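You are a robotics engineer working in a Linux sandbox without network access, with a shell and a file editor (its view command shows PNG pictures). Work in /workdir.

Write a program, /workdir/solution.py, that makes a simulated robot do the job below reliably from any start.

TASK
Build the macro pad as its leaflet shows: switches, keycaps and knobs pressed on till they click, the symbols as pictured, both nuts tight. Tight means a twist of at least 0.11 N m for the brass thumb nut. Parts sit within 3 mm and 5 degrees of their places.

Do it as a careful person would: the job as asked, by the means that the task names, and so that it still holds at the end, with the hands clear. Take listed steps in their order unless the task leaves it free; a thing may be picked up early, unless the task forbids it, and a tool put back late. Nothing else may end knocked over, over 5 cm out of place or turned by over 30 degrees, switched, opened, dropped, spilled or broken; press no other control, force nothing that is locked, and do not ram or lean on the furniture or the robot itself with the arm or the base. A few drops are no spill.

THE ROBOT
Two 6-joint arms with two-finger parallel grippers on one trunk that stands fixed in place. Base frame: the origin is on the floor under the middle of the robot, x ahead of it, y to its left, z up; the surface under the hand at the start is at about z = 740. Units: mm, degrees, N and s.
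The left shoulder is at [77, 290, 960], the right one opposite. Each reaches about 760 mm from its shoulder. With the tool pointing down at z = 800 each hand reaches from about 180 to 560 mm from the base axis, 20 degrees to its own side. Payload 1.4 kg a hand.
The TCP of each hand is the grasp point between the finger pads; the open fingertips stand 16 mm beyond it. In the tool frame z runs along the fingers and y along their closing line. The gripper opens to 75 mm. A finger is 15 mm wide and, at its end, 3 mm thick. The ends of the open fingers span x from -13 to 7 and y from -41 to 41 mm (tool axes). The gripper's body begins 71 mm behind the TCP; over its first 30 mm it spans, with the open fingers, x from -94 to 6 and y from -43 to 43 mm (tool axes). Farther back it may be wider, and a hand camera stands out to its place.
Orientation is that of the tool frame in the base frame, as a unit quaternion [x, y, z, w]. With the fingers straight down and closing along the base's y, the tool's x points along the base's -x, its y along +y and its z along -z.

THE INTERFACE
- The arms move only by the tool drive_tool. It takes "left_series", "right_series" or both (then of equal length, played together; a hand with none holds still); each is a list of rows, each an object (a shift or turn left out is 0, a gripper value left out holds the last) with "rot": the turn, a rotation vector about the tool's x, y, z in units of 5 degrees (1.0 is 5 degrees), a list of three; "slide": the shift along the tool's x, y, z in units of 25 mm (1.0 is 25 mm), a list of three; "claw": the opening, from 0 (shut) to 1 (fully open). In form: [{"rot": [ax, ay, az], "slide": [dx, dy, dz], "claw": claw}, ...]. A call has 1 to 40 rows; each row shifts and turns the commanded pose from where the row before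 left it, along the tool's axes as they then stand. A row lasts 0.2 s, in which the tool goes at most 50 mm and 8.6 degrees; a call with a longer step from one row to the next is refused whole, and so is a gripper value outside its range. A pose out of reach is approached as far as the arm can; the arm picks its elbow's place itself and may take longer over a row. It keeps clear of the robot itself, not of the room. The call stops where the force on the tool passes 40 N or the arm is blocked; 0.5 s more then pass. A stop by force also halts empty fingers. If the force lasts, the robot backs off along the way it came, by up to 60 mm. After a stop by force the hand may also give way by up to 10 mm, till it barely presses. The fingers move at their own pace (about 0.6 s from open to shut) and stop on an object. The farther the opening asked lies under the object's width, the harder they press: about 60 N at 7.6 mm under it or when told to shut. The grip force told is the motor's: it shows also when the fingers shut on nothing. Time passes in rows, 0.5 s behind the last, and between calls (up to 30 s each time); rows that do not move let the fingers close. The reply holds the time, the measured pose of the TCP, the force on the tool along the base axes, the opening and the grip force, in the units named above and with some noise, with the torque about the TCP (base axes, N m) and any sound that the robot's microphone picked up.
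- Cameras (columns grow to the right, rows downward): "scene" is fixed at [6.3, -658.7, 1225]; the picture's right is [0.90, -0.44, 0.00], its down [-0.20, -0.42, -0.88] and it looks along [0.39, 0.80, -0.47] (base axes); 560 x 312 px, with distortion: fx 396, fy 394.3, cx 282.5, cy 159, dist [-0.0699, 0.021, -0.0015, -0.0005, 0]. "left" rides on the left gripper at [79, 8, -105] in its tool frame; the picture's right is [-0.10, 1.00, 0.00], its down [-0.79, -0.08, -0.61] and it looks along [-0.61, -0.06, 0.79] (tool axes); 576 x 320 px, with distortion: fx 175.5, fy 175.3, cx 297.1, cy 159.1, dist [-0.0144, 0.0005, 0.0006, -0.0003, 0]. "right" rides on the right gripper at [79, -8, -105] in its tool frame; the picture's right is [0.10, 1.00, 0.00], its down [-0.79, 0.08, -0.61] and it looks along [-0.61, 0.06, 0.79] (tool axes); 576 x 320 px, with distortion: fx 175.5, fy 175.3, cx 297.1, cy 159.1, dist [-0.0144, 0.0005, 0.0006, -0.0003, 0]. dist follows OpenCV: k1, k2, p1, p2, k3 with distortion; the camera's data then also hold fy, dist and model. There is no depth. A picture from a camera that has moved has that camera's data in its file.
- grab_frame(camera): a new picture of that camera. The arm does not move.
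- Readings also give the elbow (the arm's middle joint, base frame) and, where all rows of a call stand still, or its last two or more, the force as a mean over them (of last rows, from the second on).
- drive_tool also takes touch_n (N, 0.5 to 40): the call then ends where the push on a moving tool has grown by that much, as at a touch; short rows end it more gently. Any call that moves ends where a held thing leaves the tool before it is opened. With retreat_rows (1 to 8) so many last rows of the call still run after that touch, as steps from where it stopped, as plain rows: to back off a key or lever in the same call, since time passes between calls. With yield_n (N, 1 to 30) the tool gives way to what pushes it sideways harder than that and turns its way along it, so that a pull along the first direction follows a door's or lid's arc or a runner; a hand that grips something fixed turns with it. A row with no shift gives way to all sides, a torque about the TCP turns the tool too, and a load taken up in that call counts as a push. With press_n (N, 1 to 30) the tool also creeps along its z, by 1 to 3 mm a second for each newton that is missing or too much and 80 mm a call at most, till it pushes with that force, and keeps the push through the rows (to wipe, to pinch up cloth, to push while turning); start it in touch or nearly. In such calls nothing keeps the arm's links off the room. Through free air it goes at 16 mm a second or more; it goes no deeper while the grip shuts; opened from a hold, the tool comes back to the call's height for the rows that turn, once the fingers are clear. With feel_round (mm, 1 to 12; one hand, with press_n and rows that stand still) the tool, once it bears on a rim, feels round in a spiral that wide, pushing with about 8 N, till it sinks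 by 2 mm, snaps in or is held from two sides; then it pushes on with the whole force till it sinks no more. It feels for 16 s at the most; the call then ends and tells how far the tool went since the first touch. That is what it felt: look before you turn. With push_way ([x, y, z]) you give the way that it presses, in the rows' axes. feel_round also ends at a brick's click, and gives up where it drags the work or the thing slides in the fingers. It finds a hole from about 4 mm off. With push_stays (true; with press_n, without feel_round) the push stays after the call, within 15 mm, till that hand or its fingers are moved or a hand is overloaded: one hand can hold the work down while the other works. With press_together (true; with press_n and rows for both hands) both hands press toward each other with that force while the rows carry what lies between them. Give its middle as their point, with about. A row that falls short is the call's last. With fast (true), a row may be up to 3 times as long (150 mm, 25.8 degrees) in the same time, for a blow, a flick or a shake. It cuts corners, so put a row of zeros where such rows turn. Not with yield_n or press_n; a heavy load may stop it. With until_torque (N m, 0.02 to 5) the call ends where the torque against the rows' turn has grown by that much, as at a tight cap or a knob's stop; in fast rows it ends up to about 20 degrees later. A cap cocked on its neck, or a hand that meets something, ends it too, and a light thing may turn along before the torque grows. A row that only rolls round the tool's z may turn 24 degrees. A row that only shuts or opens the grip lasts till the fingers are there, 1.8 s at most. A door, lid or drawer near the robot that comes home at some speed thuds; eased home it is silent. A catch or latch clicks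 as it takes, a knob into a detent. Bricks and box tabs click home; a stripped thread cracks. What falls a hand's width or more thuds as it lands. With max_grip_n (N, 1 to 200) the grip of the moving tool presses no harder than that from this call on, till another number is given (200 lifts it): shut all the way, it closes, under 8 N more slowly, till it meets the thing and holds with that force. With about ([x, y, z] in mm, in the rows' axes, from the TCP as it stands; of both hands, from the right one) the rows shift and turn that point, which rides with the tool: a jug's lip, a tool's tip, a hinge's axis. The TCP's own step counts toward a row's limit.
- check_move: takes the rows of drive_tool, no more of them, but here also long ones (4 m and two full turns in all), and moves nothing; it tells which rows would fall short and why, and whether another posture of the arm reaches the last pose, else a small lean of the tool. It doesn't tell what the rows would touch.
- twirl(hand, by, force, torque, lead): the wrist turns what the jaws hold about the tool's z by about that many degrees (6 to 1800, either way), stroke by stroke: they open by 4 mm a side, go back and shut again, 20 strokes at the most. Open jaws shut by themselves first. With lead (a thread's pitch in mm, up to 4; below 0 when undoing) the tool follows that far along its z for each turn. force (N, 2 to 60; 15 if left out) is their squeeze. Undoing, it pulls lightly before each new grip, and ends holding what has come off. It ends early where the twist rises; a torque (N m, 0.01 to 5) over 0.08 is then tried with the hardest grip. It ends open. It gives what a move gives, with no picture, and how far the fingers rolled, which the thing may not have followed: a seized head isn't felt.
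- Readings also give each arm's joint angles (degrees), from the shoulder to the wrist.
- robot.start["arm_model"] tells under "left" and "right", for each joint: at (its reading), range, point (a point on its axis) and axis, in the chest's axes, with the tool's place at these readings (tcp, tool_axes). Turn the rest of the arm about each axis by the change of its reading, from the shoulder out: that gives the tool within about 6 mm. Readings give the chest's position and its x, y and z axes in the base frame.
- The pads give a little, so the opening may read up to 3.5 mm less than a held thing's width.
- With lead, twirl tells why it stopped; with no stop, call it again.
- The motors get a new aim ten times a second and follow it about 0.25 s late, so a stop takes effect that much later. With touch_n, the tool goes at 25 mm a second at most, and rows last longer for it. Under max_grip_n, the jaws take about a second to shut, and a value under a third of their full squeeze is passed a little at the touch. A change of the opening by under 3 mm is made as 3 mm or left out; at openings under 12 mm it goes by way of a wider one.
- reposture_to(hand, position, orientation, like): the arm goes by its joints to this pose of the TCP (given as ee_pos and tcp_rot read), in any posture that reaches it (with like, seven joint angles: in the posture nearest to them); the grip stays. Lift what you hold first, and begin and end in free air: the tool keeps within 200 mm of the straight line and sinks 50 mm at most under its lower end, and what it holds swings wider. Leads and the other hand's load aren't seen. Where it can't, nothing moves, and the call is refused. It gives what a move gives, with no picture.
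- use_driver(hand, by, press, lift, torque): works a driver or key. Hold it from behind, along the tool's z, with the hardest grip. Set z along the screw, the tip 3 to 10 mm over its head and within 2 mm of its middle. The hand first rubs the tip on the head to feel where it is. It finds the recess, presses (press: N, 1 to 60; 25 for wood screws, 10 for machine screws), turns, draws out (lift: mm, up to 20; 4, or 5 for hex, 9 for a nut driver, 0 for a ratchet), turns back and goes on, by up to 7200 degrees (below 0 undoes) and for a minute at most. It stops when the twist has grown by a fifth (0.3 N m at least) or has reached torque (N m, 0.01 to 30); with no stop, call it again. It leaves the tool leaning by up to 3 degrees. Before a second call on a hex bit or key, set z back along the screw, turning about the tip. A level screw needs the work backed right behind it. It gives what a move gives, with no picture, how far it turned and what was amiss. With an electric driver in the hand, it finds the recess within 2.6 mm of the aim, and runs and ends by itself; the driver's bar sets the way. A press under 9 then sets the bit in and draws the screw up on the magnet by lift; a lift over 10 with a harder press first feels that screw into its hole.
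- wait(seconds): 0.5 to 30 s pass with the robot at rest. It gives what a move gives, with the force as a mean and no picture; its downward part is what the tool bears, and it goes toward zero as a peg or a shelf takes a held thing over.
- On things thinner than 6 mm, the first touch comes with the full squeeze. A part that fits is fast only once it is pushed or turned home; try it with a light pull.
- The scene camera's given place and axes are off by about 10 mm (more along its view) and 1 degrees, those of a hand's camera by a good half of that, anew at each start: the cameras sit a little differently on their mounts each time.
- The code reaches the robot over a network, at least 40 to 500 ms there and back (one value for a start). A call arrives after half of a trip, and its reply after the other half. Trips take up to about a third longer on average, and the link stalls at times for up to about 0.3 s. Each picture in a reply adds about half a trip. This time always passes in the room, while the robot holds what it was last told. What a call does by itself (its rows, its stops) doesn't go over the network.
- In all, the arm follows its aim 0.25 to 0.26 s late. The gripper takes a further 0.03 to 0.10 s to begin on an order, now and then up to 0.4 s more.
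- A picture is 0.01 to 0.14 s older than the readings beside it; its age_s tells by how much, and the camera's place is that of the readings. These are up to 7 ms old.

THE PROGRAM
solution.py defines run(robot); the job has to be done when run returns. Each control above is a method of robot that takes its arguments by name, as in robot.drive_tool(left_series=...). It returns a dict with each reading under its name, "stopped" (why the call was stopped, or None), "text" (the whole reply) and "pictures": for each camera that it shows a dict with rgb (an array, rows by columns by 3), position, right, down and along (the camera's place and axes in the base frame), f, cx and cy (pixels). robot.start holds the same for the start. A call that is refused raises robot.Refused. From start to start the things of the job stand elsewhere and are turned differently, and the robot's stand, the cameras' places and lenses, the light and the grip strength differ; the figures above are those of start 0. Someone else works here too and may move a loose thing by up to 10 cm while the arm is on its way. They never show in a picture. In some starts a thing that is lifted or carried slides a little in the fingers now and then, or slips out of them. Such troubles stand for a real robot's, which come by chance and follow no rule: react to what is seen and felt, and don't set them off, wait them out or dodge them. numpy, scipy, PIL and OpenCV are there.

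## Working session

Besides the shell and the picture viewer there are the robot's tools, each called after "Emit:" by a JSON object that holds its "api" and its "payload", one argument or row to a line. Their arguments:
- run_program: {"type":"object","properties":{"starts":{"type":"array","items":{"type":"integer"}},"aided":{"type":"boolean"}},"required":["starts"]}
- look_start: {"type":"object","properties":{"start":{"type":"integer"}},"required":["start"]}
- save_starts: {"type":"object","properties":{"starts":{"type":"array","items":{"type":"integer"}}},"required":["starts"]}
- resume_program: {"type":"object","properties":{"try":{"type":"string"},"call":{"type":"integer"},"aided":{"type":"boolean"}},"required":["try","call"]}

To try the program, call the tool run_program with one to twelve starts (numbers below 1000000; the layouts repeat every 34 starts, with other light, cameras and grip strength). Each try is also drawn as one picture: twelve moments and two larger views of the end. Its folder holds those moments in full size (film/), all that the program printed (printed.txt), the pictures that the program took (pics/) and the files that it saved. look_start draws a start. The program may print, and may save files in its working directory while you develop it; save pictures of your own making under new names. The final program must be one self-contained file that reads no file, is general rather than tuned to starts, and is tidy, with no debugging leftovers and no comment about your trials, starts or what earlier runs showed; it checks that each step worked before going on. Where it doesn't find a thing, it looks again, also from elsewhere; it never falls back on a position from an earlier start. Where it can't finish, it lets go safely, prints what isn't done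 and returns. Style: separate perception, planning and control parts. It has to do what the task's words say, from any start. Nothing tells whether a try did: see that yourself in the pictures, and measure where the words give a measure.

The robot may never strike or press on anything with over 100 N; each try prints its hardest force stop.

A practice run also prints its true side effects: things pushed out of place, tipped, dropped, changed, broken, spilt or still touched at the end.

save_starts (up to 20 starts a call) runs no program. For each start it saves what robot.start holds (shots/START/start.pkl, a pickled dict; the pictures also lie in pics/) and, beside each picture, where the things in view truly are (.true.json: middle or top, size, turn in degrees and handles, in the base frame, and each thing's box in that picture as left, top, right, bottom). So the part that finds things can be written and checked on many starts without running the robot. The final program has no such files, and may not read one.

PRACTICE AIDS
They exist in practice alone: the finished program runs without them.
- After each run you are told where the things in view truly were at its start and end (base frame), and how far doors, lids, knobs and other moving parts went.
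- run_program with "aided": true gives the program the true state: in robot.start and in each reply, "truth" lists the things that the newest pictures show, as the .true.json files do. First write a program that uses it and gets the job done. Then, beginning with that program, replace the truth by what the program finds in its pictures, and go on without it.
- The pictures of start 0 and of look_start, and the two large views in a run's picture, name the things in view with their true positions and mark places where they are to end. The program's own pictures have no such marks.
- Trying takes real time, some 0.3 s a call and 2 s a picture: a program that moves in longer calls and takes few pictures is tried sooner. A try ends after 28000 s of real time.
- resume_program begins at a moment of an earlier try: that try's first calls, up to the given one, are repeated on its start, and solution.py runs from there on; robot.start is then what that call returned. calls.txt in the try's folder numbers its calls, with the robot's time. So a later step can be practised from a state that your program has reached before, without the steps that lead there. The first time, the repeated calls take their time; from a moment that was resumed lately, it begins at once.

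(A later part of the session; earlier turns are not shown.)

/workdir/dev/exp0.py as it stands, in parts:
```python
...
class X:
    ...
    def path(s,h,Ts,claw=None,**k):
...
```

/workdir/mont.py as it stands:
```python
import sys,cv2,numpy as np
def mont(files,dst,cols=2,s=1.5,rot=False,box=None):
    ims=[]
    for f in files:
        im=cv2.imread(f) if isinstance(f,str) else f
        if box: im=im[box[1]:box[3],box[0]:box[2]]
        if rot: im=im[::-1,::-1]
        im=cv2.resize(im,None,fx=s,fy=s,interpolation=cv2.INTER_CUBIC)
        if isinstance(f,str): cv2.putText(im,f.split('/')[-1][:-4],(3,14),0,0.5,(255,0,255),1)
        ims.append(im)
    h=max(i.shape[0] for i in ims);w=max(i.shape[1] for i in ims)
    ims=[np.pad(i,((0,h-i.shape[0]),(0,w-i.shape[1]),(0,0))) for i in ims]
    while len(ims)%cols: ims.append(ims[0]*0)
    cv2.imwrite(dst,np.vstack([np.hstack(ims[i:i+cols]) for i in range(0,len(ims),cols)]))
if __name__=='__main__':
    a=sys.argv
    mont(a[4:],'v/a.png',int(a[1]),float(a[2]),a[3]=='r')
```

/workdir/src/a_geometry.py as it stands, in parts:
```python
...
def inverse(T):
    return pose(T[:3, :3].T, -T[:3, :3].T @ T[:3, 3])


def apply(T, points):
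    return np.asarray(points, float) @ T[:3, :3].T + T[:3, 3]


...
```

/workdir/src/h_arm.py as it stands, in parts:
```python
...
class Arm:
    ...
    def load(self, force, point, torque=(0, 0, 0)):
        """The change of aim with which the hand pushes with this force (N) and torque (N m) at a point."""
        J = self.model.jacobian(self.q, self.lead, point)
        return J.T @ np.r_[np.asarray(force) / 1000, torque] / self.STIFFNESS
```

Emit:
{"api": "run_program", "payload": {
  "starts": [22,4,29,15],
  "aided": true
}}

```text
start 22: the program ran to its end; ended at 509 s after 393 calls; force stops 0; side effects: none; picture: runs/031_start22/film.png
truly, at the start (base frame, mm): wooden top frame middle [365.0, 30.0, 765.0], turned -90.0 degrees; key switch middle [588.0, 254.0, 748.0], turned -147.0 degrees; key switch middle [306.0, 208.0, 760.0], turned 151.0 degrees; key switch middle [437.0, 236.0, 764.0], turned 134.0 degrees; key switch middle [397.0, 230.0, 760.0], turned -113.0 degrees; key switch middle [446.0, 378.0, 748.0], turned -138.0 degrees; brass thumb nut middle [267.0, 238.0, 747.0], turned 161.0 degrees; brass thumb nut middle [341.0, 316.0, 759.0], turned -147.0 degrees; white keycap middle [612.0, -206.0, 746.0], turned -179.0 degrees; green keycap middle [592.0, 38.0, 746.0], turned 49.0 degrees; red keycap middle [267.0, -276.0, 746.0], turned 30.0 degrees; blue keycap middle [660.0, -238.0, 746.0], turned -36.0 degrees; yellow keycap middle [305.0, -324.0, 746.0], turned 60.0 degrees; encoder knob middle [293.0, 66.0, 748.0], turned 105.0 degrees; encoder knob middle [294.0, -224.0, 748.0], turned 104.0 degrees; macro pad board middle [425.0, 30.0, 751.0], turned -90.0 degrees
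truly, at the end (base frame, mm): wooden top frame middle [365.0, 30.0, 765.0], turned -90.0 degrees; key switch middle [588.0, 254.0, 748.0], turned -147.0 degrees; key switch middle [306.0, 208.0, 760.0], turned 151.0 degrees; key switch middle [479.0, 92.0, 774.0], turned 0.0 degrees; key switch middle [479.0, 73.0, 774.0], turned -180.0 degrees; brass thumb nut middle [267.0, 238.0, 747.0], turned 161.0 degrees; brass thumb nut middle [479.0, 147.0, 790.0], turned -177.0 degrees; white keycap middle [612.0, -206.0, 746.0], turned -179.0 degrees; green keycap middle [414.0, 116.0, 758.0], turned -84.0 degrees; red keycap middle [479.0, 73.0, 785.0], turned -90.0 degrees; blue keycap middle [660.0, -238.0, 746.0], turned -36.0 degrees; yellow keycap middle [305.0, -324.0, 746.0], turned 60.0 degrees; encoder knob middle [293.0, 66.0, 748.0], turned 105.0 degrees; encoder knob middle [479.0, -5.0, 787.0], turned -121.0 degrees; macro pad board middle [425.0, 30.0, 751.0], turned -90.0 degrees; macro pad case middle [479.0, 29.0, 770.0], turned -90.0 degrees

start 4: the program ran to its end; ended at 354 s after 273 calls; force stops 0; side effects: none; picture: runs/031_start4/film.png
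truly, at the start (base frame, mm): wooden top frame middle [415.0, -20.0, 765.0], turned -90.0 degrees; key switch middle [332.0, 190.0, 748.0], turned -179.0 degrees; key switch middle [587.0, -96.0, 760.0], turned 103.0 degrees; key switch middle [315.0, 237.0, 748.0], turned -43.0 degrees; key switch middle [533.0, 158.0, 760.0], turned -12.0 degrees; key switch middle [386.0, 298.0, 748.0], turned -44.0 degrees; brass thumb nut middle [343.0, 6.0, 747.0], turned -116.0 degrees; brass thumb nut middle [443.0, 194.0, 759.0], turned 77.0 degrees; white keycap middle [331.0, -144.0, 746.0], turned -58.0 degrees; green keycap middle [458.0, -219.0, 758.0], turned -111.0 degrees; red keycap middle [401.0, -273.0, 758.0], turned 6.0 degrees; blue keycap middle [682.0, -280.0, 746.0], turned 172.0 degrees; yellow keycap middle [398.0, -311.0, 758.0], turned -40.0 degrees; encoder knob middle [367.0, -228.0, 760.0], turned 178.0 degrees; encoder knob middle [565.0, -358.0, 748.0], turned -62.0 degrees; macro pad board middle [475.0, -20.0, 751.0], turned -90.0 degrees
truly, at the end (base frame, mm): wooden top frame middle [416.0, -20.0, 765.0], turned -90.0 degrees; key switch middle [332.0, 190.0, 748.0], turned -179.0 degrees; key switch middle [587.0, -96.0, 760.0], turned 103.0 degrees; key switch middle [315.0, 237.0, 748.0], turned -43.0 degrees; key switch middle [519.0, 88.0, 779.0], turned 19.0 degrees; key switch middle [386.0, 298.0, 748.0], turned -44.0 degrees; brass thumb nut middle [343.0, 6.0, 747.0], turned -116.0 degrees; brass thumb nut middle [530.0, 98.0, 790.0], turned -83.0 degrees; white keycap middle [331.0, -144.0, 746.0], turned -58.0 degrees; green keycap middle [524.0, 45.0, 778.0], turned -90.0 degrees; red keycap middle [530.0, 24.0, 785.0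], turned -90.0 degrees; blue keycap middle [682.0, -280.0, 746.0], turned 172.0 degrees; yellow keycap middle [399.0, -311.0, 758.0], turned -40.0 degrees; encoder knob middle [530.0, -54.0, 787.0], turned -107.0 degrees; encoder knob middle [565.0, -358.0, 748.0], turned -62.0 degrees; macro pad case middle [530.0, -20.0, 770.0], turned -90.0 degrees

start 29: the program ran to its end; ended at 456 s after 254 calls; force stops 0; side effects: none; picture: runs/031_start29/film.png
truly, at the start (base frame, mm): wooden top frame middle [315.0, -20.0, 765.0], turned -90.0 degrees; key switch middle [533.0, -23.0, 748.0], turned -24.0 degrees; key switch middle [282.0, 264.0, 760.0], turned 175.0 degrees; key switch middle [540.0, 84.0, 748.0], turned -49.0 degrees; key switch middle [323.0, 186.0, 760.0], turned 26.0 degrees; key switch middle [370.0, 335.0, 748.0], turned -65.0 degrees; brass thumb nut middle [520.0, 23.0, 747.0], turned -118.0 degrees; brass thumb nut middle [535.0, 195.0, 747.0], turned -150.0 degrees; white keycap middle [541.0, -172.0, 746.0], turned -102.0 degrees; green keycap middle [475.0, -204.0, 758.0], turned -45.0 degrees; red keycap middle [208.0, -336.0, 746.0], turned 175.0 degrees; blue keycap middle [552.0, -258.0, 746.0], turned -128.0 degrees; yellow keycap middle [396.0, -314.0, 758.0], turned -158.0 degrees; encoder knob middle [257.0, -200.0, 760.0], turned -180.0 degrees; encoder knob middle [480.0, -356.0, 748.0], turned 165.0 degrees; macro pad case middle [430.0, -20.0, 770.0], turned -90.0 degrees
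truly, at the end (base frame, mm): wooden top frame middle [315.0, -20.0, 765.0], turned -90.0 degrees; key switch middle [533.0, -23.0, 748.0], turned -24.0 degrees; key switch middle [430.0, 24.0, 774.0], turned 0.0 degrees; key switch middle [540.0, 84.0, 748.0], turned -49.0 degrees; key switch middle [429.0, 43.0, 774.0], turned 0.0 degrees; key switch middle [370.0, 335.0, 748.0], turned -65.0 degrees; brass thumb nut middle [520.0, 23.0, 747.0], turned -118.0 degrees; brass thumb nut middle [429.0, 98.0, 790.0], turned -169.0 degrees; white keycap middle [541.0, -172.0, 746.0], turned -102.0 degrees; green keycap middle [429.0, 43.0, 785.0], turned -92.0 degrees; red keycap middle [430.0, 24.0, 785.0], turned -90.0 degrees; blue keycap middle [552.0, -258.0, 746.0], turned -128.0 degrees; yellow keycap middle [396.0, -314.0, 758.0], turned -159.0 degrees; encoder knob middle [257.0, -200.0, 760.0], turned 180.0 degrees; encoder knob middle [480.0, -356.0, 748.0], turned 165.0 degrees; macro pad board middle [375.0, -20.0, 751.0], turned -90.0 degrees

start 15: the program ran to its end; ended at 489 s after 349 calls; force stops 0; side effects: none; picture: runs/031_start15/film.png
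truly, at the start (base frame, mm): wooden top frame middle [315.0, 80.0, 765.0], turned -90.0 degrees; key switch middle [320.0, 399.0, 748.0], turned 142.0 degrees; key switch middle [404.0, 344.0, 760.0], turned 123.0 degrees; key switch middle [530.0, 238.0, 748.0], turned -75.0 degrees; key switch middle [491.0, 66.0, 760.0], turned 129.0 degrees; key switch middle [367.0, 113.0, 760.0], turned 142.0 degrees; brass thumb nut middle [349.0, 439.0, 747.0], turned -158.0 degrees; brass thumb nut middle [356.0, 397.0, 747.0], turned -143.0 degrees; white keycap middle [546.0, 113.0, 746.0], turned 25.0 degrees; green keycap middle [535.0, -32.0, 746.0], turned 80.0 degrees; red keycap middle [270.0, -171.0, 758.0], turned -40.0 degrees; blue keycap middle [624.0, -170.0, 746.0], turned -89.0 degrees; yellow keycap middle [492.0, -132.0, 758.0], turned -117.0 degrees; encoder knob middle [236.0, -94.0, 748.0], turned -166.0 degrees; encoder knob middle [389.0, -162.0, 760.0], turned -45.0 degrees; macro pad board middle [375.0, 80.0, 751.0], turned -90.0 degrees
truly, at the end (base frame, mm): wooden top frame middle [315.0, 80.0, 765.0], turned -90.0 degrees; key switch middle [320.0, 399.0, 748.0], turned 142.0 degrees; key switch middle [429.0, 124.0, 774.0], turned 0.0 degrees; key switch middle [491.0, 66.0, 760.0], turned 129.0 degrees; key switch middle [429.0, 143.0, 774.0], turned 0.0 degrees; brass thumb nut middle [429.0, 198.0, 790.0], turned -165.0 degrees; white keycap middle [546.0, 113.0, 746.0], turned 25.0 degrees; green keycap middle [429.0, 143.0, 786.0], turned -91.0 degrees; red keycap middle [429.0, 124.0, 785.0], turned -90.0 degrees; blue keycap middle [624.0, -170.0, 746.0], turned -89.0 degrees; yellow keycap middle [492.0, -132.0, 758.0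], turned -117.0 degrees; encoder knob middle [236.0, -94.0, 748.0], turned -166.0 degrees; encoder knob middle [430.0, 46.0, 787.0], turned -15.0 degrees; macro pad board middle [375.0, 80.0, 751.0], turned -90.0 degrees; macro pad case middle [430.0, 80.0, 770.0], turned -90.0 degrees; macro pad leaflet middle [695.0, 92.0, 873.0], turned -89.0 degrees
```

```bash
cd /workdir; for d in runs/031_*; do echo == $d; grep -vE 'held|hover' $d/log.txt | cut -c1-220 | sed 's/  */ /g'; done
```

```text
== runs/031_start15
0 switch [-8. 33. 8.] direct 1.0 staged inf left 52.0 0.0 24.6 -90.0 cpu 0.93 
32 closed 14.5 [ 2.89 0. 13.5 ] wanted [ 1.5 0. 13. ] 
34 margin 32.35 
43 peck [-3.5 0. ] [ 0.78 -0.15 0.36] 6.3 [ 1.97 0. 12.95] [] q000
45 peck [0 0] [-1.22 -0.48 -0.19] 5.4 [ 1.93 -0. 13.31] [] q001
47 peck [0 0] [-0.24 -1.15 -3.89] 3.4 [ 2. -0. 13.12] [] q002
52 top [-1.41 -0.66 0.52] 
53 click 12 
54 True (array([55., 63., 22.]), -1.0, 0) 
54 switch [ 29. 264. 8.] direct 1.0 staged inf left 33.0 0.0 24.6 -90.0 cpu 1.25 
70 closed 14.6 [ 1.4 0. 13.16] wanted [ 1.5 0. 13. ] 
72 margin 30.73 
80 peck [-3.5 0. ] [0.21 0.28 0.24] 5.1 [ 1.89 0. 13.46] [] q003
82 peck [0 0] [-0.15 -0.92 -4.59] 3.0 [ 1.89 0. 13.7 ] [] q004
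87 top [-0.22 -0.41 0.35] 
88 click 12 
89 True (array([55., 44., 22.]), 0.0, 0) 
89 red keycap [-105. -251. 6.1] direct 2.82 staged inf left 50.0 0.0 28.0 0.0 cpu 1.36 
121 closed 17.1 [ 1.08 0. 13.12] wanted [ 1.5 0. 13. ] 
123 margin 24.3 
130 peck [-3.8 0. ] [-1.31 1.8 0.17] 4.7 [ 1.02 0. 13.08] [] q005
132 peck [0 0] [-0.04 -0.21 -2.51] 2.4 [ 0.98 -0. 13.25] [] q006
133 push 6 False 
134 push 10 True 
137 (array([55., 44., 33.]), -90.0, 0) 
137 green keycap [ 160. -112. -5.9] direct inf staged 11.14 right -10.0 20.0 28.0 [ 0.34 -175.6 19.68] cpu 1.0 
160 closed 16.9 [ 2.48 0. 12.86] wanted [ 4. 0. 13.] 
174 green keycap [ 0.06 -174.79 5.11] direct 1.15 staged inf left -149.99 0.0 28.0 -90.0 cpu 1.07 
195 closed 17.6 [ 1.21 0. 13.81] wanted [ 1.5 0. 13. ] 
197 margin 31.35 
203 peck [-3.8 0. ] [-0.46 0.82 -3.44] 3.3 [ 0.43 0. 13.33] [] q007
205 peck [0 0] [ 0.13 -0.32 -1.57] 2.9 [ 2.59 -0.01 9.89] [] q008
207 peck [0 0] [0.1 0.09 0.13] 3.4 [ 3.23 -0. 8.32] [] q009
209 peck [0 0] [ 0.1 0.2 -0.05] 4.2 [ 3.33 -0. 8.44] [] q010
211 peck [0 0] [ 0.2 0.51 -0.01] 3.3 [ 3.43 -0. 8.39] [] q011
213 peck [ 0.05 -0.56] [ 0.01 0.94 -0.06] 4.1 [ 3.58 -0. 8.39] [] q012
215 peck [0.42 0.55] [-0.29 -0.16 0.2 ] 1.7 [ 3.61 -0. 8.38] [] q013
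217 peck [-0.79 -0.14] [0.89 0.66 0.21] 3.3 [ 3.64 -0. 8.38] [] q014
219 peck [ 0.75 -0.48] [-0.65 0.83 -0.16] 2.1 [ 3.53 -0. 8.58] [] q015
221 peck [-0.25 0.95] [ 0.38 -0.62 -0.19] 2.9 [ 3.46 -0. 8.58] [] q016
223 peck [-0.49 -0.94] [0.53 1.39 0.08] 3.8 [ 3.54 -0. 8.42] [] q017
225 peck [1.06 0.39] [-0.96 -0.13 -0.06] 3.7 [ 3.49 -0. 8.42] [] q018
227 peck [-1.11 0.46] [ 1.24 -0.07 0.09] 3.7 [ 3.55 -0. 8.39] [] q019
229 peck [ 0.54 -1.15] [-0.53 1.71 -0.25] 3.9 [ 3.57 -0. 8.48] [] q020
231 peck [0.4 1.27] [-0.26 -0.89 -0.04] 2.8 [ 3.62 -0. 8.36] [] q021
233 peck [-1.2 -0.7] [1.37 1.23 0.29] 4.3 [ 3.63 -0. 8.32] [] q022
235 peck [ 1.41 -0.31] [-1.27 0.75 0.17] 5.2 [ 3.66 -0. 8.32] [] q023
237 peck [-0.86 1.22] [ 0.97 -0.74 0.03] 3.0 [ 3.64 -0. 8.49] [] q024
239 peck [-0.2 -1.54] [0.29 1.98 0.04] 4.5 [ 3.56 -0. 8.52] [] q025
241 peck [1.22 1.03] [-1.17 -0.89 0.08] 3.9 [ 3.51 -0. 8.52] [] q026
243 peck [-1.65 0.07] [1.74 0.27 0.11] 3.2 [ 3.46 -0. 8.56] [] q027
245 peck [ 1.2 -1.2] [-1.21 1.31 0.09] 3.8 [ 3.4 -0. 8.6] [] q028
247 peck [-0.08 1.74] [ 0.23 -1.54 -0.28] 2.6 [ 3.42 -0. 8.67] [] q029
249 peck [-1.15 -1.37] [ 1.28 1.55 -0.01] 3.5 [ 3.38 -0. 8.67] [] q030
251 peck [1.82 0.25] [-1.7 -0.17 -0.04] 3.7 [ 3.42 -0. 8.66] [] q031
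253 peck [-1.54 1.07] [ 1.67 -0.79 -0.28] 3.1 [ 3.45 -0. 8.62] [] q032
255 peck [ 0.42 -1.87] [-0.37 2.09 -0.05] 3.7 [ 3.43 -0. 8.62] [] q033
257 peck [0.97 1.7 ] [-0.87 -1.5 0.03] 3.7 [ 3.48 -0. 8.57] [] q034
259 peck [-1.9 -0.61] [ 2.04 0.98 -0.01] 3.7 [ 3.48 -0. 8.57] [] q035
261 peck [ 1.85 -0.85] [-1.76 1.06 -0.02] 3.7 [ 3.5 -0. 8.57] [] q036
263 peck [-0.8 1.92] [ 0.95 -1.6 -0.36] 3.2 [ 3.44 -0. 8.55] [] q037
265 peck [-0.71 -1.99] [0.79 2.35 0.06] 4.2 [ 3.5 -0. 8.55] [] q038
267 peck [1.91 1. ] [-1.84 -0.85 0.05] 4.8 [ 3.52 -0. 8.55] [] q039
267 TROUBLE the green keycap does not go in 
269 knob [ 14. -242. 8.6] direct 0.0 staged inf right -75.0 0.0 31.89 -45.0 cpu 1.41 
287 closed 20.7 [ 2.48 0. 13.51] wanted [ 1.5 0. 13. ] 
289 margin 22.97 
303 peck [-6. 0.] [ 2.58 -3.03 -0.14] 6.9 [ 0.59 -0. 12.37] [] q040
305 peck [0 0] [-0.05 1.77 -1.68] 4.1 [ 0.52 -0. 12.23] [] q041
307 peck [0 0] [-0.81 1.26 -7.26] 2.5 [ 0.93 0. 10.55] [] q042
308 (array([ 55., -34., 36.]), -15.0, 1) 
310 push 6 False (array([ 55., -34., 37.]), -15.0, 1) [ 0.75 -1.11 7.15] 
312 push 10 False (array([ 55., -34., 37.]), -15.0, 1) [ 0.81 -1.16 7.25] 
314 push 14 True (array([ 55., -34., 35.]), -15.0, 0) [ 0.42 -1.3 8.71] 
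316 nut [-19. 317. -4.9] direct 0.0 staged inf left -90.0 0.0 26.95 -105.0 cpu 1.2 
333 closed 16.7 [ 0.52 0. 12.27] wanted [ 1.5 0. 13. ] 
335 margin 31.38 
342 peck [-4. 0.] [-0.62 0.49 -1.24] 3.9 [ 1.5 0. 12.88] [] q043
344 peck [0 0] [ 0.23 0.89 -3.76] 3.0 [ 2.39 -0. 11.64] [] q044
345 (array([ 54., 118., 38.]), -160.0, 0) 
347 ['fingers rolled: 3.0', 'strokes: 3', 'stopped: the arm has no room for the strokes'] (array([ 54., 118., 38.]), -160.0, 0) [ 50.35 114.86 24.61] [54.53 -0.01] 0.29 16.2 
== runs/031_start22
0 switch [ 12. 206. 11.5] direct 1.0 staged inf left 44.0 0.0 24.6 -90.0 cpu 0.82 
22 closed 14.6 [ 1.98 0. 12.87] wanted [ 1.5 0. 13. ] 
24 margin 25.41 
31 peck [-3.5 0. ] [ 0.88 0.96 -0.66] 3.3 [ 1.66 0. 12.65] [] q000
33 peck [0 0] [-0.2 -0.6 -3.26] 3.7 [ 2.07 0. 11.98] [] q001
38 top [-0.57 -1.53 0.19] 
40 top [-1.12 -0.73 0.14] 
41 click 12 
42 True (array([55., 63., 22.]), 0.0, 0) 
42 switch [-28. 200. 8.] direct 1.0 staged inf left -23.0 0.0 24.6 -90.0 cpu 0.93 
56 closed 14.6 [ 0.85 0. 13.66] wanted [ 1.5 0. 13. ] 
58 margin 22.34 
66 peck [-3.5 0. ] [-0.8 1.71 -0.67] 3.4 [ 0.16 0. 13.18] [] q002
68 peck [0 0] [-0.06 -1.04 -3.93] 4.1 [ 0.67 -0. 12.52] [] q003
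73 top [-0.23 -0.85 -1.08] 
76 False (array([55., 44., 22.]), 180.0, 0) 
76 red keycap [-158. -306. -5.9] direct inf staged 9.85 right -60.0 0.0 28.0 [ -94.94 -176.06 19.1 ] cpu 1.36 
102 closed 17.0 [ 1.07 0. 13.27] wanted [ 1.5 0. 13. ] 
111 red keycap [ -96.38 -176.84 5.52] direct 0.16 staged inf left 44.85 0.0 28.0 -90.0 cpu 1.31 
136 closed 17.4 [ 1.03 0. 13.7 ] wanted [ 1.5 0. 13. ] 
138 margin 21.14 
144 peck [-3.8 0. ] [ 0.72 -0.04 -2.09] 3.7 [ 1.05 -0. 13.72] [] q004
146 peck [0 0] [-0.24 -0.28 -2.42] 1.8 [ 2.53 0. 11.62] [] q005
147 push 6 False 
148 push 10 False 
149 push 14 True 
152 (array([55., 44., 33.]), -90.0, 0) 
152 green keycap [167. 8. -5.9] direct inf staged 11.96 left -41.0 30.0 28.0 [-49.52 202.63 19.36] cpu 0.94 
184 closed 16.6 [ 4.21 0. 14.12] wanted [ 4. 0. 13.] 
198 green keycap [-46.26 199.45 7.5 ] direct 1.0 staged inf left 30.03 0.0 28.0 -90.0 cpu 1.07 
228 closed 16.6 [ 2.16 0. 13.43] wanted [ 1.5 0. 13. ] 
230 margin 24.41 
237 peck [-3.8 0. ] [ 3.51 0.68 -0.66] 4.0 [ 1.38 -0. 12.9 ] [] q006
239 peck [0 0] [-0.32 0.83 -0.06] 3.7 [ 1.63 0.01 12.24] [] q007
241 peck [0 0] [-0.36 0.81 -0.02] 3.8 [ 1.65 0.01 12.17] [] q008
243 peck [0 0] [-0.44 0.74 -0.03] 3.9 [ 1.67 0.01 12.17] [] q009
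245 peck [0 0] [-0.22 0.8 0.05] 3.5 [ 1.68 0.01 12.15] [] q010
247 peck [ 0.05 -0.56] [-0.33 1.48 -0.01] 3.9 [ 1.68 0.01 12.15] [] q011
249 peck [0.42 0.55] [-0.72 0.35 0.01] 4.5 [ 1.68 0.01 12.14] [] q012
251 peck [-0.79 -0.14] [0.47 1.1 0.13] 3.1 [ 1.67 0.01 12.15] [] q013
253 peck [ 0.75 -0.48] [-1.03 1.29 0.02] 5.3 [ 1.67 0.01 12.15] [] q014
255 peck [-0.25 0.95] [ 0.03 -0.03 -0.02] 3.8 [ 1.68 0.01 12.17] [] q015
257 peck [-0.49 -0.94] [0.23 1.89 0.24] 2.0 [ 1.69 0.01 12.17] [] q016
259 peck [1.06 0.39] [-1.34 0.46 0.03] 3.1 [ 1.7 0.01 12.17] [] q017
261 peck [-1.11 0.46] [ 0.78 0.47 -0.03] 4.4 [ 1.7 0.01 12.2 ] [] q018
263 peck [ 0.54 -1.15] [-0.79 1.97 0.08] 2.9 [ 1.7 0.01 12.2 ] [] q019
265 peck [0.4 1.27] [-0.74 -0.5 0.05] 3.3 [ 1.69 0.01 12.2 ] [] q020
267 peck [-1.2 -0.7] [0.96 1.5 0.88] 4.1 [ 1.66 0.01 12.24] [] q021
269 peck [ 1.41 -0.31] [-1.69 1.08 0.74] 2.3 [ 1.65 0.01 12.28] [] q022
271 peck [-0.86 1.22] [ 0.58 -0.38 -0.81] 4.7 [ 1.65 0.01 13.02] [] q023
273 peck [-0.2 -1.54] [-0. 2.34 0.11] 3.9 [ 1.65 0.01 13.02] [] q024
275 peck [1.22 1.03] [-1.37 -0.24 -0.69] 3.6 [ 1.65 0.01 13.02] [] q025
277 peck [-1.65 0.07] [ 1.35 0.79 -0.01] 3.6 [ 1.61 0.01 12.33] [] q026
279 peck [ 1.2 -1.2] [-1.45 1.78 0.91] 2.1 [ 1.6 0.01 12.33] [] q027
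281 peck [-0.08 1.74] [-0.3 -1.12 -0.11] 5.9 [ 1.59 0.01 12.33] [] q028
283 peck [-1.15 -1.37] [0.92 2.07 0.88] 3.6 [ 1.6 0.01 12.32] [] q029
285 peck [1.82 0.25] [-1.94 0.26 -0.03] 2.5 [ 1.55 0.01 13.2 ] [] q030
287 peck [-1.54 1.07] [ 1.26 -0.47 -0.04] 3.0 [ 1.56 0.01 13.17] [] q031
289 peck [ 0.42 -1.87] [-0.61 2.44 0.03] 2.9 [ 1.56 0.01 13.17] [] q032
291 peck [0.97 1.7 ] [-1.2 -1.22 -0.02] 4.0 [ 1.53 0.01 13.17] [] q033
293 peck [-1.9 -0.61] [ 1.62 1.32 -0.95] 4.6 [ 1.53 0.01 13.15] [] q034
295 peck [ 1.85 -0.85] [ 4.29 -7.99 10.53] 8.2 [ 1.53 0.01 13.15] [] q035
297 peck [-0.8 1.92] [ 0.48 -6.32 10.25] 8.2 [ 1.53 0.01 13.15] [] q036
299 peck [-0.71 -1.99] [ 0.5 -3.29 10.17] 6.0 [ 1.53 0.01 13.15] [] q037
301 peck [1.91 1. ] [-0.37 -6. 10.12] 6.6 [ 1.53 0.01 13.15] [] q038
301 TROUBLE the green keycap does not go in 
303 knob [-131. -254. -3.4] direct 3.03 staged inf right 0.0 0.0 31.84 135.0 cpu 1.09 
327 closed 20.8 [-0.33 0. 13.6 ] wanted [-1. 0. 13.5] 
329 margin 17.38 
335 peck [-6. 0.] [ 1.89 -2.09 0.97] 3.3 [-1.37 -0. 12.95] [] q039
337 peck [0 0] [-1.32 2.29 -0.65] 0.2 [-2.57 0. 13.91] [] q040
339 peck [0 0] [-0.4 1.52 -1.75] 5.7 [-2.57 0. 13.26] [] q041
341 peck [0 0] [-0.33 1.75 -2.07] 2.0 [-2.72 0. 13.26] [] q042
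342 (array([ 54., -34., 43.]), -121.0, 2) 
344 push 6 False (array([ 54., -34., 39.]), -121.0, 2) [-0.09 -1.43 6.19] 
346 push 10 False (array([ 54., -35., 37.]), -121.0, 2) [ 0.22 -1.21 7.58] 
348 push 14 False (array([ 54., -35., 37.]), -121.0, 2) [ 0.12 -1.52 8.34] 
350 push 18 True (array([ 54., -35., 35.]), -121.0, 0) [-0.32 -1.16 10.06] 
352 nut [-84. 286. 7.1] direct 0.0 staged inf left -90.0 0.0 26.83 -105.0 cpu 1.09 
370 closed 16.5 [ 0.25 0. 12.95] wanted [ 1.5 0. 13. ] 
372 margin 32.16 
384 peck [-4. 0.] [ 0.71 0.32 -1.18] 3.9 [ 0.56 -0. 13.17] [] q043
386 peck [0 0] [ 1.36 -1.97 -0.03] 4.9 [ 1.28 -0. 11.99] [] q044
388 peck [0 0] [-0.05 0.14 -3.6 ] 3.2 [ 1.31 -0. 11.96] [] q045
389 (array([ 53., 117., 38.]), -176.0, 0) 
391 ['fingers rolled: 3.0', 'strokes: 3', 'stopped: the arm has no room for the strokes'] (array([ 53., 117., 38.]), -173.0, 0) [ 47.9 114.39 20.38] [53.67 -0.29] 0.46 16.6 
== runs/031_start29
0 switch [-52. 206. 8.] direct 1.0 staged inf left -64.0 0.0 24.6 -90.0 cpu 1.1 
16 closed 14.5 [ 0.65 0. 12.94] wanted [ 1.5 0. 13. ] 
18 margin 27.43 
27 peck [-3.5 0. ] [ 1.8 -0.17 -0.32] 4.4 [ 0.01 0. 12.54] [] q000
29 peck [0 0] [-1.56 0.06 -0.08] 4.5 [ 0.27 0. 12.22] [] q001
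31 peck [0 0] [0.22 0.43 0.06] 5.2 [ 0.28 -0. 12.14] [] q002
33 peck [0 0] [-0.58 0.2 0.08] 4.4 [ 0.26 -0. 12.2 ] [] q003
35 peck [0 0] [-0.05 0.5 0.02] 5.8 [ 0.26 -0. 12.2 ] [] q004
37 peck [ 0.05 -0.56] [ 0.07 -0.72 -3.76] 3.1 [ 0.24 -0. 12.22] [] q005
42 top [-1.82 0.89 -0.17] 
44 top [-0.04 -0.34 -0.11] 
45 click 12 
46 True (array([55., 63., 22.]), 0.0, 0) 
46 switch [-93. 284. 8.] direct 1.0 staged inf left 85.0 0.0 24.6 -90.0 cpu 0.79 
64 closed 14.3 [ 1.25 0. 13.03] wanted [ 1.5 0. 13. ] 
66 margin 25.68 
74 peck [-3.5 0. ] [ 1.59 0.83 -0.72] 4.5 [ 1.04 0. 12.9 ] [] q006
76 peck [0 0] [-0.27 -1.14 -3.77] 2.0 [ 1.53 0. 12.18] [] q007
81 top [-0.06 -0.26 -0.08] 
82 click 12 
83 True (array([55., 44., 22.]), -1.0, 0) 
83 red keycap [-167. -316. -5.9] direct inf staged 10.67 right -5.0 -25.0 28.0 [ -94.96 -271.12 18.57] cpu 0.6 
121 closed 17.4 [-3.51 0. 13.51] wanted [-1.62 0. 13. ] 
130 red keycap [ -96.75 -273.54 6.06] direct 0.73 staged inf right 75.11 10.0 28.0 90.0 cpu 1.04 
148 closed 17.4 [ 3.46 0. 12.84] wanted [ 2.75 0. 13. ] 
150 margin 32.92 
160 peck [-3.8 0. ] [ 1.66 -1.14 -0.88] 2.0 [ 2.05 0. 11.83] [] q008
162 peck [0 0] [ 0.09 1.67 -2.22] 1.8 [ 1.9 -0. 10.96] [] q009
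163 push 6 False 
164 push 10 True 
167 (array([55., 44., 33.]), -90.0, 0) 
167 green keycap [ 100. -184. 6.1] direct 3.94 staged inf left -45.0 45.0 28.0 -90.0 cpu 1.26 
196 closed 17.4 [ 0.42 0. 13.86] wanted [ 4. 0. 13.] 
198 margin 46.71 
205 peck [-3.8 0. ] [ 4.43 -1.98 -0.18] 2.3 [ 1.11 0. 14.3 ] [] q010
207 peck [0 0] [-2.72 0.54 -0.01] 3.5 [ 0.99 0. 14.17] [] q011
209 peck [0 0] [-0.76 1.23 0. ] 4.6 [ 1. 0. 14.15] [] q012
211 peck [0 0] [-0.01 -0.94 -0.49] 4.9 [ 1. 0. 14.15] [] q013
213 peck [0 0] [-2.21 0.93 -0.2 ] 3.4 [ 1. 0. 14.15] [] q014
215 peck [ 0.05 -0.56] [-0.09 -0.61 -0.28] 4.1 [ 1.16 0. 13.71] [] q015
217 peck [0.42 0.55] [0.11 1.33 0.32] 4.0 [ 1.43 0. 13.03] [] q016
219 peck [-0.79 -0.14] [ 0.8 -1.14 -2.24] 2.2 [ 1.46 0. 13.4 ] [] q017
220 push 6 False 
221 push 10 False 
222 push 14 True 
225 (array([55., 63., 33.]), -92.0, 0) 
225 knob [-118. -180. 8.6] direct 0.0 staged inf right -75.0 0.0 31.89 -60.0 cpu 1.36 
228 TROUBLE the knob is not where it was 
228 nut [160. 215. -4.9] direct 0.0 staged inf left -105.0 0.0 27.12 -120.0 cpu 1.46 
239 closed 16.8 [ 1.48 0. 13.95] wanted [ 1.5 -0. 13. ] 
241 margin 32.03 
247 peck [-4. 0.] [ 1.24 -0.75 0.01] 4.0 [ 1.01 -0. 13.66] [] q018
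249 peck [0 0] [ 0.54 0.88 -3.55] 2.8 [ 1.1 -0. 13.67] [] q019
250 (array([ 54., 118., 38.]), -165.0, 0) 
252 ['fingers rolled: 3.0', 'strokes: 3', 'stopped: the arm has no room for the strokes'] (array([ 54., 118., 38.]), -168.0, 0) [ 49.93 116.32 25.22] [54.27 0.16] 0.27 16.6 
== runs/031_start4
0 switch [ 58. 178. 8.] direct 3.27 staged inf left -12.0 20.0 24.6 0.0 cpu 1.16 
26 closed 14.3 [ 2.31 0. 12.8 ] wanted [ 4. 0. 13.] 
28 margin 26.43 
35 peck [-3.5 0. ] [ 0.69 -0.2 0.62] 4.5 [ 2.24 -0. 12.76] [] q000
37 peck [0 0] [-1.18 -0.97 -0.02] 4.7 [ 1.75 0. 13.59] [] q001
39 peck [0 0] [ 0.68 -1.28 -1.39] 4.8 [ 1.79 0. 13.56] [] q002
41 peck [0 0] [-1.74 -0.18 -0.12] 4.6 [ 1.81 0. 13.55] [] q003
43 peck [0 0] [-0.36 0.38 -0.07] 4.7 [ 1.79 0. 13.43] [] q004
45 peck [ 0.05 -0.56] [ 0.66 -0.36 -1.25] 4.4 [ 1.79 0. 13.36] [] q005
47 peck [0.42 0.55] [ 0.17 -0.43 -1.52] 4.3 [ 1.83 0. 13.35] [] q006
49 peck [-0.79 -0.14] [-0.23 2.13 1.26] 4.6 [ 1.99 -0. 11.96] [] q007
51 peck [ 0.75 -0.48] [ 0.82 -0.41 1.49] 5.2 [ 2.3 -0. 11.85] [] q008
53 peck [-0.25 0.95] [ 0.31 0.09 -1.52] 5.6 [ 2.38 0.01 13.16] [] q009
55 peck [-0.49 -0.94] [ 0.61 -0.31 -1.24] 4.4 [ 2.16 0.01 13.24] [] q010
57 peck [1.06 0.39] [-0.87 -0.28 -0.29] 4.5 [ 2.14 0.01 11.93] [] q011
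59 peck [-1.11 0.46] [0.33 0.58 0.02] 5.2 [ 2.44 0.01 11.53] [] q012
61 peck [ 0.54 -1.15] [ 0.89 -0.1 1.43] 4.7 [ 2.55 0.01 11.51] [] q013
63 peck [0.4 1.27] [-0.79 -0.29 0.01] 3.9 [ 2.6 0.01 11.49] [] q014
65 peck [-1.2 -0.7] [ 0.5 1.21 -0.09] 4.3 [ 2.64 0.01 11.49] [] q015
67 peck [ 1.41 -0.31] [-0.07 -1.17 1.39] 4.1 [ 2.7 0.01 11.47] [] q016
69 peck [-0.86 1.22] [-0.04 -0.27 0.03] 4.3 [ 2.69 0.01 11.47] [] q017
71 peck [-0.2 -1.54] [-0.13 0.51 0.16] 4.8 [ 2.68 0.01 11.51] [] q018
73 peck [1.22 1.03] [-1.95 -1.02 -0.19] 5.6 [ 2.63 0.01 11.69] [] q019
75 peck [-1.65 0.07] [-0.2 0.97 0.88] 5.7 [ 2.62 0.01 11.53] [] q020
77 peck [ 1.2 -1.2] [ 0.97 -0.14 1.16] 5.5 [ 2.57 0.01 11.71] [] q021
79 peck [-0.08 1.74] [-0.08 -1.01 -0.85] 6.4 [ 2.34 0.01 12.55] [] q022
81 peck [-1.15 -1.37] [ 1.06 0.34 -0.72] 6.0 [ 2.07 0.01 12.65] [] q023
83 peck [1.82 0.25] [ 0.26 -0.08 1.15] 5.2 [ 1.98 0.01 11.92] [] q024
85 peck [-1.54 1.07] [ 1.28 -0.12 -0.12] 4.9 [ 2.04 0.01 11.9 ] [] q025
87 peck [ 0.42 -1.87] [-1.09 0.9 -0. ] 4.1 [ 2.09 0.01 11.88] [] q026
89 peck [0.97 1.7 ] [-0.91 1.7 1.16] 5.4 [ 2.07 0.01 11.88] [] q027
91 peck [-1.9 -0.61] [1.02 4.27 0.95] 6.4 [ 2.07 0.01 11.88] [] q028
93 peck [ 1.85 -0.85] [-1.19 -0.61 -0.97] 3.4 [ 1.94 0. 12.93] [] q029
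95 peck [-0.8 1.92] [-0.52 -1. -0.41] 6.1 [ 1.64 0. 13.04] [] q030
97 peck [-0.71 -1.99] [ 0.86 -1.44 -0.39] 3.5 [ 1.43 0. 12.68] [] q031
99 peck [1.91 1. ] [-0.72 -2.23 -0.22] 5.3 [ 1.44 0. 12.26] [] q032
99 TROUBLE the switch does not go in 
101 switch [ 58.51 177.96 7.99] direct 3.93 staged inf left -12.52 20.0 24.6 0.0 cpu 1.18 
103 TROUBLE the switch is not where it was 
103 red keycap [ -74. -253. 6.1] direct 2.39 staged inf right 96.0 30.0 28.0 0.0 cpu 0.77 
124 closed 17.0 [ 4.08 0. 12.52] wanted [ 4. -0. 13.] 
126 margin 21.17 
135 peck [-3.8 0. ] [ 0.75 -2.66 -3.95] 1.9 [ 4.07 0. 12.5 ] [] q033
137 peck [0 0] [-1.1 0.3 2.05] 4.0 [ 2.08 -0.01 9.09] [] q034
139 peck [0 0] [ 0.41 1.16 -2.86] 5.3 [ 2.08 -0.01 9.09] ['heard: snap'] q035
142 (array([55., 44., 33.]), -90.0, 0) 
142 green keycap [ -17. -199. 6.1] direct 4.0 staged inf right 69.0 45.0 28.0 90.0 cpu 0.89 
166 closed 17.3 [ 3.98 0. 13.45] wanted [ 4. 0. 13.] 
168 margin 20.09 
175 peck [-3.8 0. ] [ 2.73 -0.52 7.24] 5.1 [ 3.86 0. 13.37] [] q036
177 peck [0 0] [ 0.14 -1.4 7.24] 4.6 [ 3.86 0. 13.37] [] q037
179 peck [0 0] [ 1.13 -0.16 7.17] 4.2 [ 3.86 0. 13.37] [] q038
181 peck [0 0] [-1.85 2.46 -2.31] 1.5 [ 3.86 0. 13.37] [] q039
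183 peck [0 0] [-2.05 2.45 -0.53] 1.6 [ 2.21 0. 11.74] [] q040
185 peck [ 0.05 -0.56] [-3.95 2.85 -3.22] 1.6 [ 1.84 0.01 11.37] [] q041
186 push 6 False 
187 push 10 False 
188 push 14 False 
191 (array([49., 65., 26.]), -90.0, 0) 
191 knob [-108. -208. 8.6] direct 1.43 staged inf right -75.0 20.0 31.98 0.0 cpu 1.36 
204 closed 20.8 [ 4.52 0. 12.66] wanted [ 4. -0. 13.] 
206 margin 24.29 
213 peck [-6. 0.] [ 2.16 -2.49 0.31] 3.6 [ 4.05 -0. 12.35] [] q042
215 peck [0 0] [-0.95 1.17 -1.45] 3.9 [ 3.68 0. 12.82] [] q043
217 peck [0 0] [0.99 1.48 1.32] 4.0 [ 4.23 0.01 11.08] [] q044
219 peck [0 0] [-0.9 0.79 -1.07] 4.6 [ 4.38 0. 12.43] [] q045
221 peck [0 0] [1.67 1.8 0.98] 4.5 [ 4.41 0. 11.29] [] q046
223 peck [ 0.05 -0.56] [-2.15 0.89 -2.06] 3.9 [ 4.49 0. 12.31] [] q047
224 (array([ 56., -34., 43.]), -107.0, 2) 
226 push 6 False (array([ 55., -34., 37.]), -107.0, 3) [ 2.77 -0.39 8.46] 
228 push 10 False (array([ 56., -34., 37.]), -107.0, 3) [ 2.59 -0.31 8.68] 
230 push 14 False (array([ 55., -34., 37.]), -107.0, 3) [ 2.79 -0.31 8.36] 
232 push 18 True (array([ 55., -34., 35.]), -107.0, 0) [ 3.29 -0.71 10.36] 
234 nut [-32. 214. 7.1] direct 0.23 staged inf left -120.0 0.0 27.04 75.0 cpu 1.01 
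249 closed 15.9 [ 2.13 0. 13.32] wanted [ 1.5 0. 13. ] 
251 margin 20.12 
258 peck [-4. 0.] [ 2.41 -0.59 0.23] 4.7 [ 3.12 0. 13.92] [] q048
260 peck [0 0] [-2.44 0.04 -0.01] 3.1 [ 3.03 0. 14.15] [] q049
262 peck [0 0] [-0.44 -1.18 -0.02] 2.0 [ 3.02 0. 14.14] [] q050
264 peck [0 0] [ 0.96 -5.18 -0.02] 4.4 [ 3.01 0. 14.14] [] q051
266 peck [0 0] [-0.79 1.19 -1.57] 5.2 [ 3.03 0. 14.12] [] q052
268 peck [ 0.05 -0.56] [-0.4 0.81 -4.05] 3.6 [ 3.03 0. 14.12] [] q053
269 (array([ 55., 118., 39.]), -81.0, 2) 
271 ['fingers rolled: 0.0', 'strokes: 0', 'stopped: the wrist has no room to roll'] (array([ 55., 118., 39.]), -81.0, 2) [ 55.44 119.92 35.37] [55.02 0.49] -0.21 15.9 
```

```bash
cd /workdir/dev; cat > hb3.py <<'E'
from hb import *
for f in sys.argv[1:]:
    D=pickle.load(open(f,'rb'));print(f)
    for d in D[2:20:2]:
        k=[k for k in KINDS if k.name==d['kind']][0]
        tool=d['pose']@inverse(d['mount']);T=tool@d['hold']
        L=[t for t in d['truth'] if k.name in t['name']];t=min(L,key=lambda t:np.linalg.norm(t['p']-T[:3,3]))
        print(d['tag'],t['p'],t['foot_top_z'],t['tilt'],'corner',apply(tool,(7,0,16)),apply(tool,(-4,0,16))[2].round(2),d['mount'][:3,3])
E
python3 hb3.py ../runs/027_start4/switch.pk  ../runs/027_start22/switch.pk; cd ..;  python3 - <<'E'
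import sys;sys.path.insert(0,'.')
from mont import mont
mont([f'runs/031_start4/q{i:03d}.png' for i in (0,1,2,6,7,8)],'v/a.png',6,5,False,(265,110,325,190))
E
```

```text
../runs/027_start4/switch.pk
near [54. 62. 35.] [778.0, 795.0] 4 corner [54.12 64.61 27.97] 31.67 [  82.75   10.73 -118.85]
peck [54. 63. 28.] [771.0, 789.0] 5 corner [54.4  64.89 21.25] 24.98 [  82.75   10.73 -118.85]
peck [56. 62. 29.] [772.0, 789.0] 5 corner [56.75 64.16 21.95] 25.72 [  82.75   10.73 -118.85]
peck [56. 62. 28.] [772.0, 789.0] 2 corner [56.19 64.22 21.17] 24.94 [  82.75   10.73 -118.85]
peck [54. 63. 28.] [772.0, 788.0] 1 corner [54.93 65.55 20.89] 24.65 [  82.75   10.73 -118.85]
peck [56. 59. 28.] [772.0, 788.0] 0 corner [56.76 61.66 20.88] 24.59 [  82.75   10.73 -118.85]
peck [54. 62. 28.] [772.0, 788.0] 0 corner [54.61 64.05 20.88] 24.53 [  82.75   10.73 -118.85]
peck [53. 59. 28.] [772.0, 788.0] 0 corner [53.22 61.45 20.89] 24.61 [  82.75   10.73 -118.85]
peck [55. 60. 28.] [772.0, 789.0] 0 corner [55.09 62.41 20.89] 24.65 [  82.75   10.73 -118.85]
../runs/027_start22/switch.pk
near [54. 64. 34.] [777.0, 795.0] 3 corner [54.33 68.41 28.58] 28.61 [ 76.75  11.64 -95.7 ]
rub [54. 65. 28.] [772.0, 789.0] 3 corner [53.9  69.27 22.76] 22.67 [ 76.75  11.64 -95.7 ]
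rub [55. 63. 25.] [769.0, 786.0] 3 corner [55.   67.09 19.78] 19.79 [ 76.75  11.64 -95.7 ]
peck [55. 63. 26.] [769.0, 786.0] 3 corner [54.98 67.43 20.07] 20.06 [ 76.75  11.64 -95.7 ]
peck [57. 61. 28.] [772.0, 789.0] 1 corner [57.15 65.77 22.51] 22.53 [ 76.75  11.64 -95.7 ]
peck [56. 61. 28.] [772.0, 788.0] 0 corner [56.54 65.63 22.18] 22.12 [ 76.75  11.64 -95.7 ]
peck [55. 63. 26.] [769.0, 786.0] 1 corner [55.14 67.54 19.7 ] 19.65 [ 76.75  11.64 -95.7 ]
rub [55. 65. 28.] [772.0, 788.0] 1 corner [55.26 69.16 21.8 ] 21.62 [ 76.75  11.64 -95.7 ]
rub [53. 65. 28.] [772.0, 788.0] 1 corner [52.66 68.84 21.79] 21.64 [ 76.75  11.64 -95.7 ]
```

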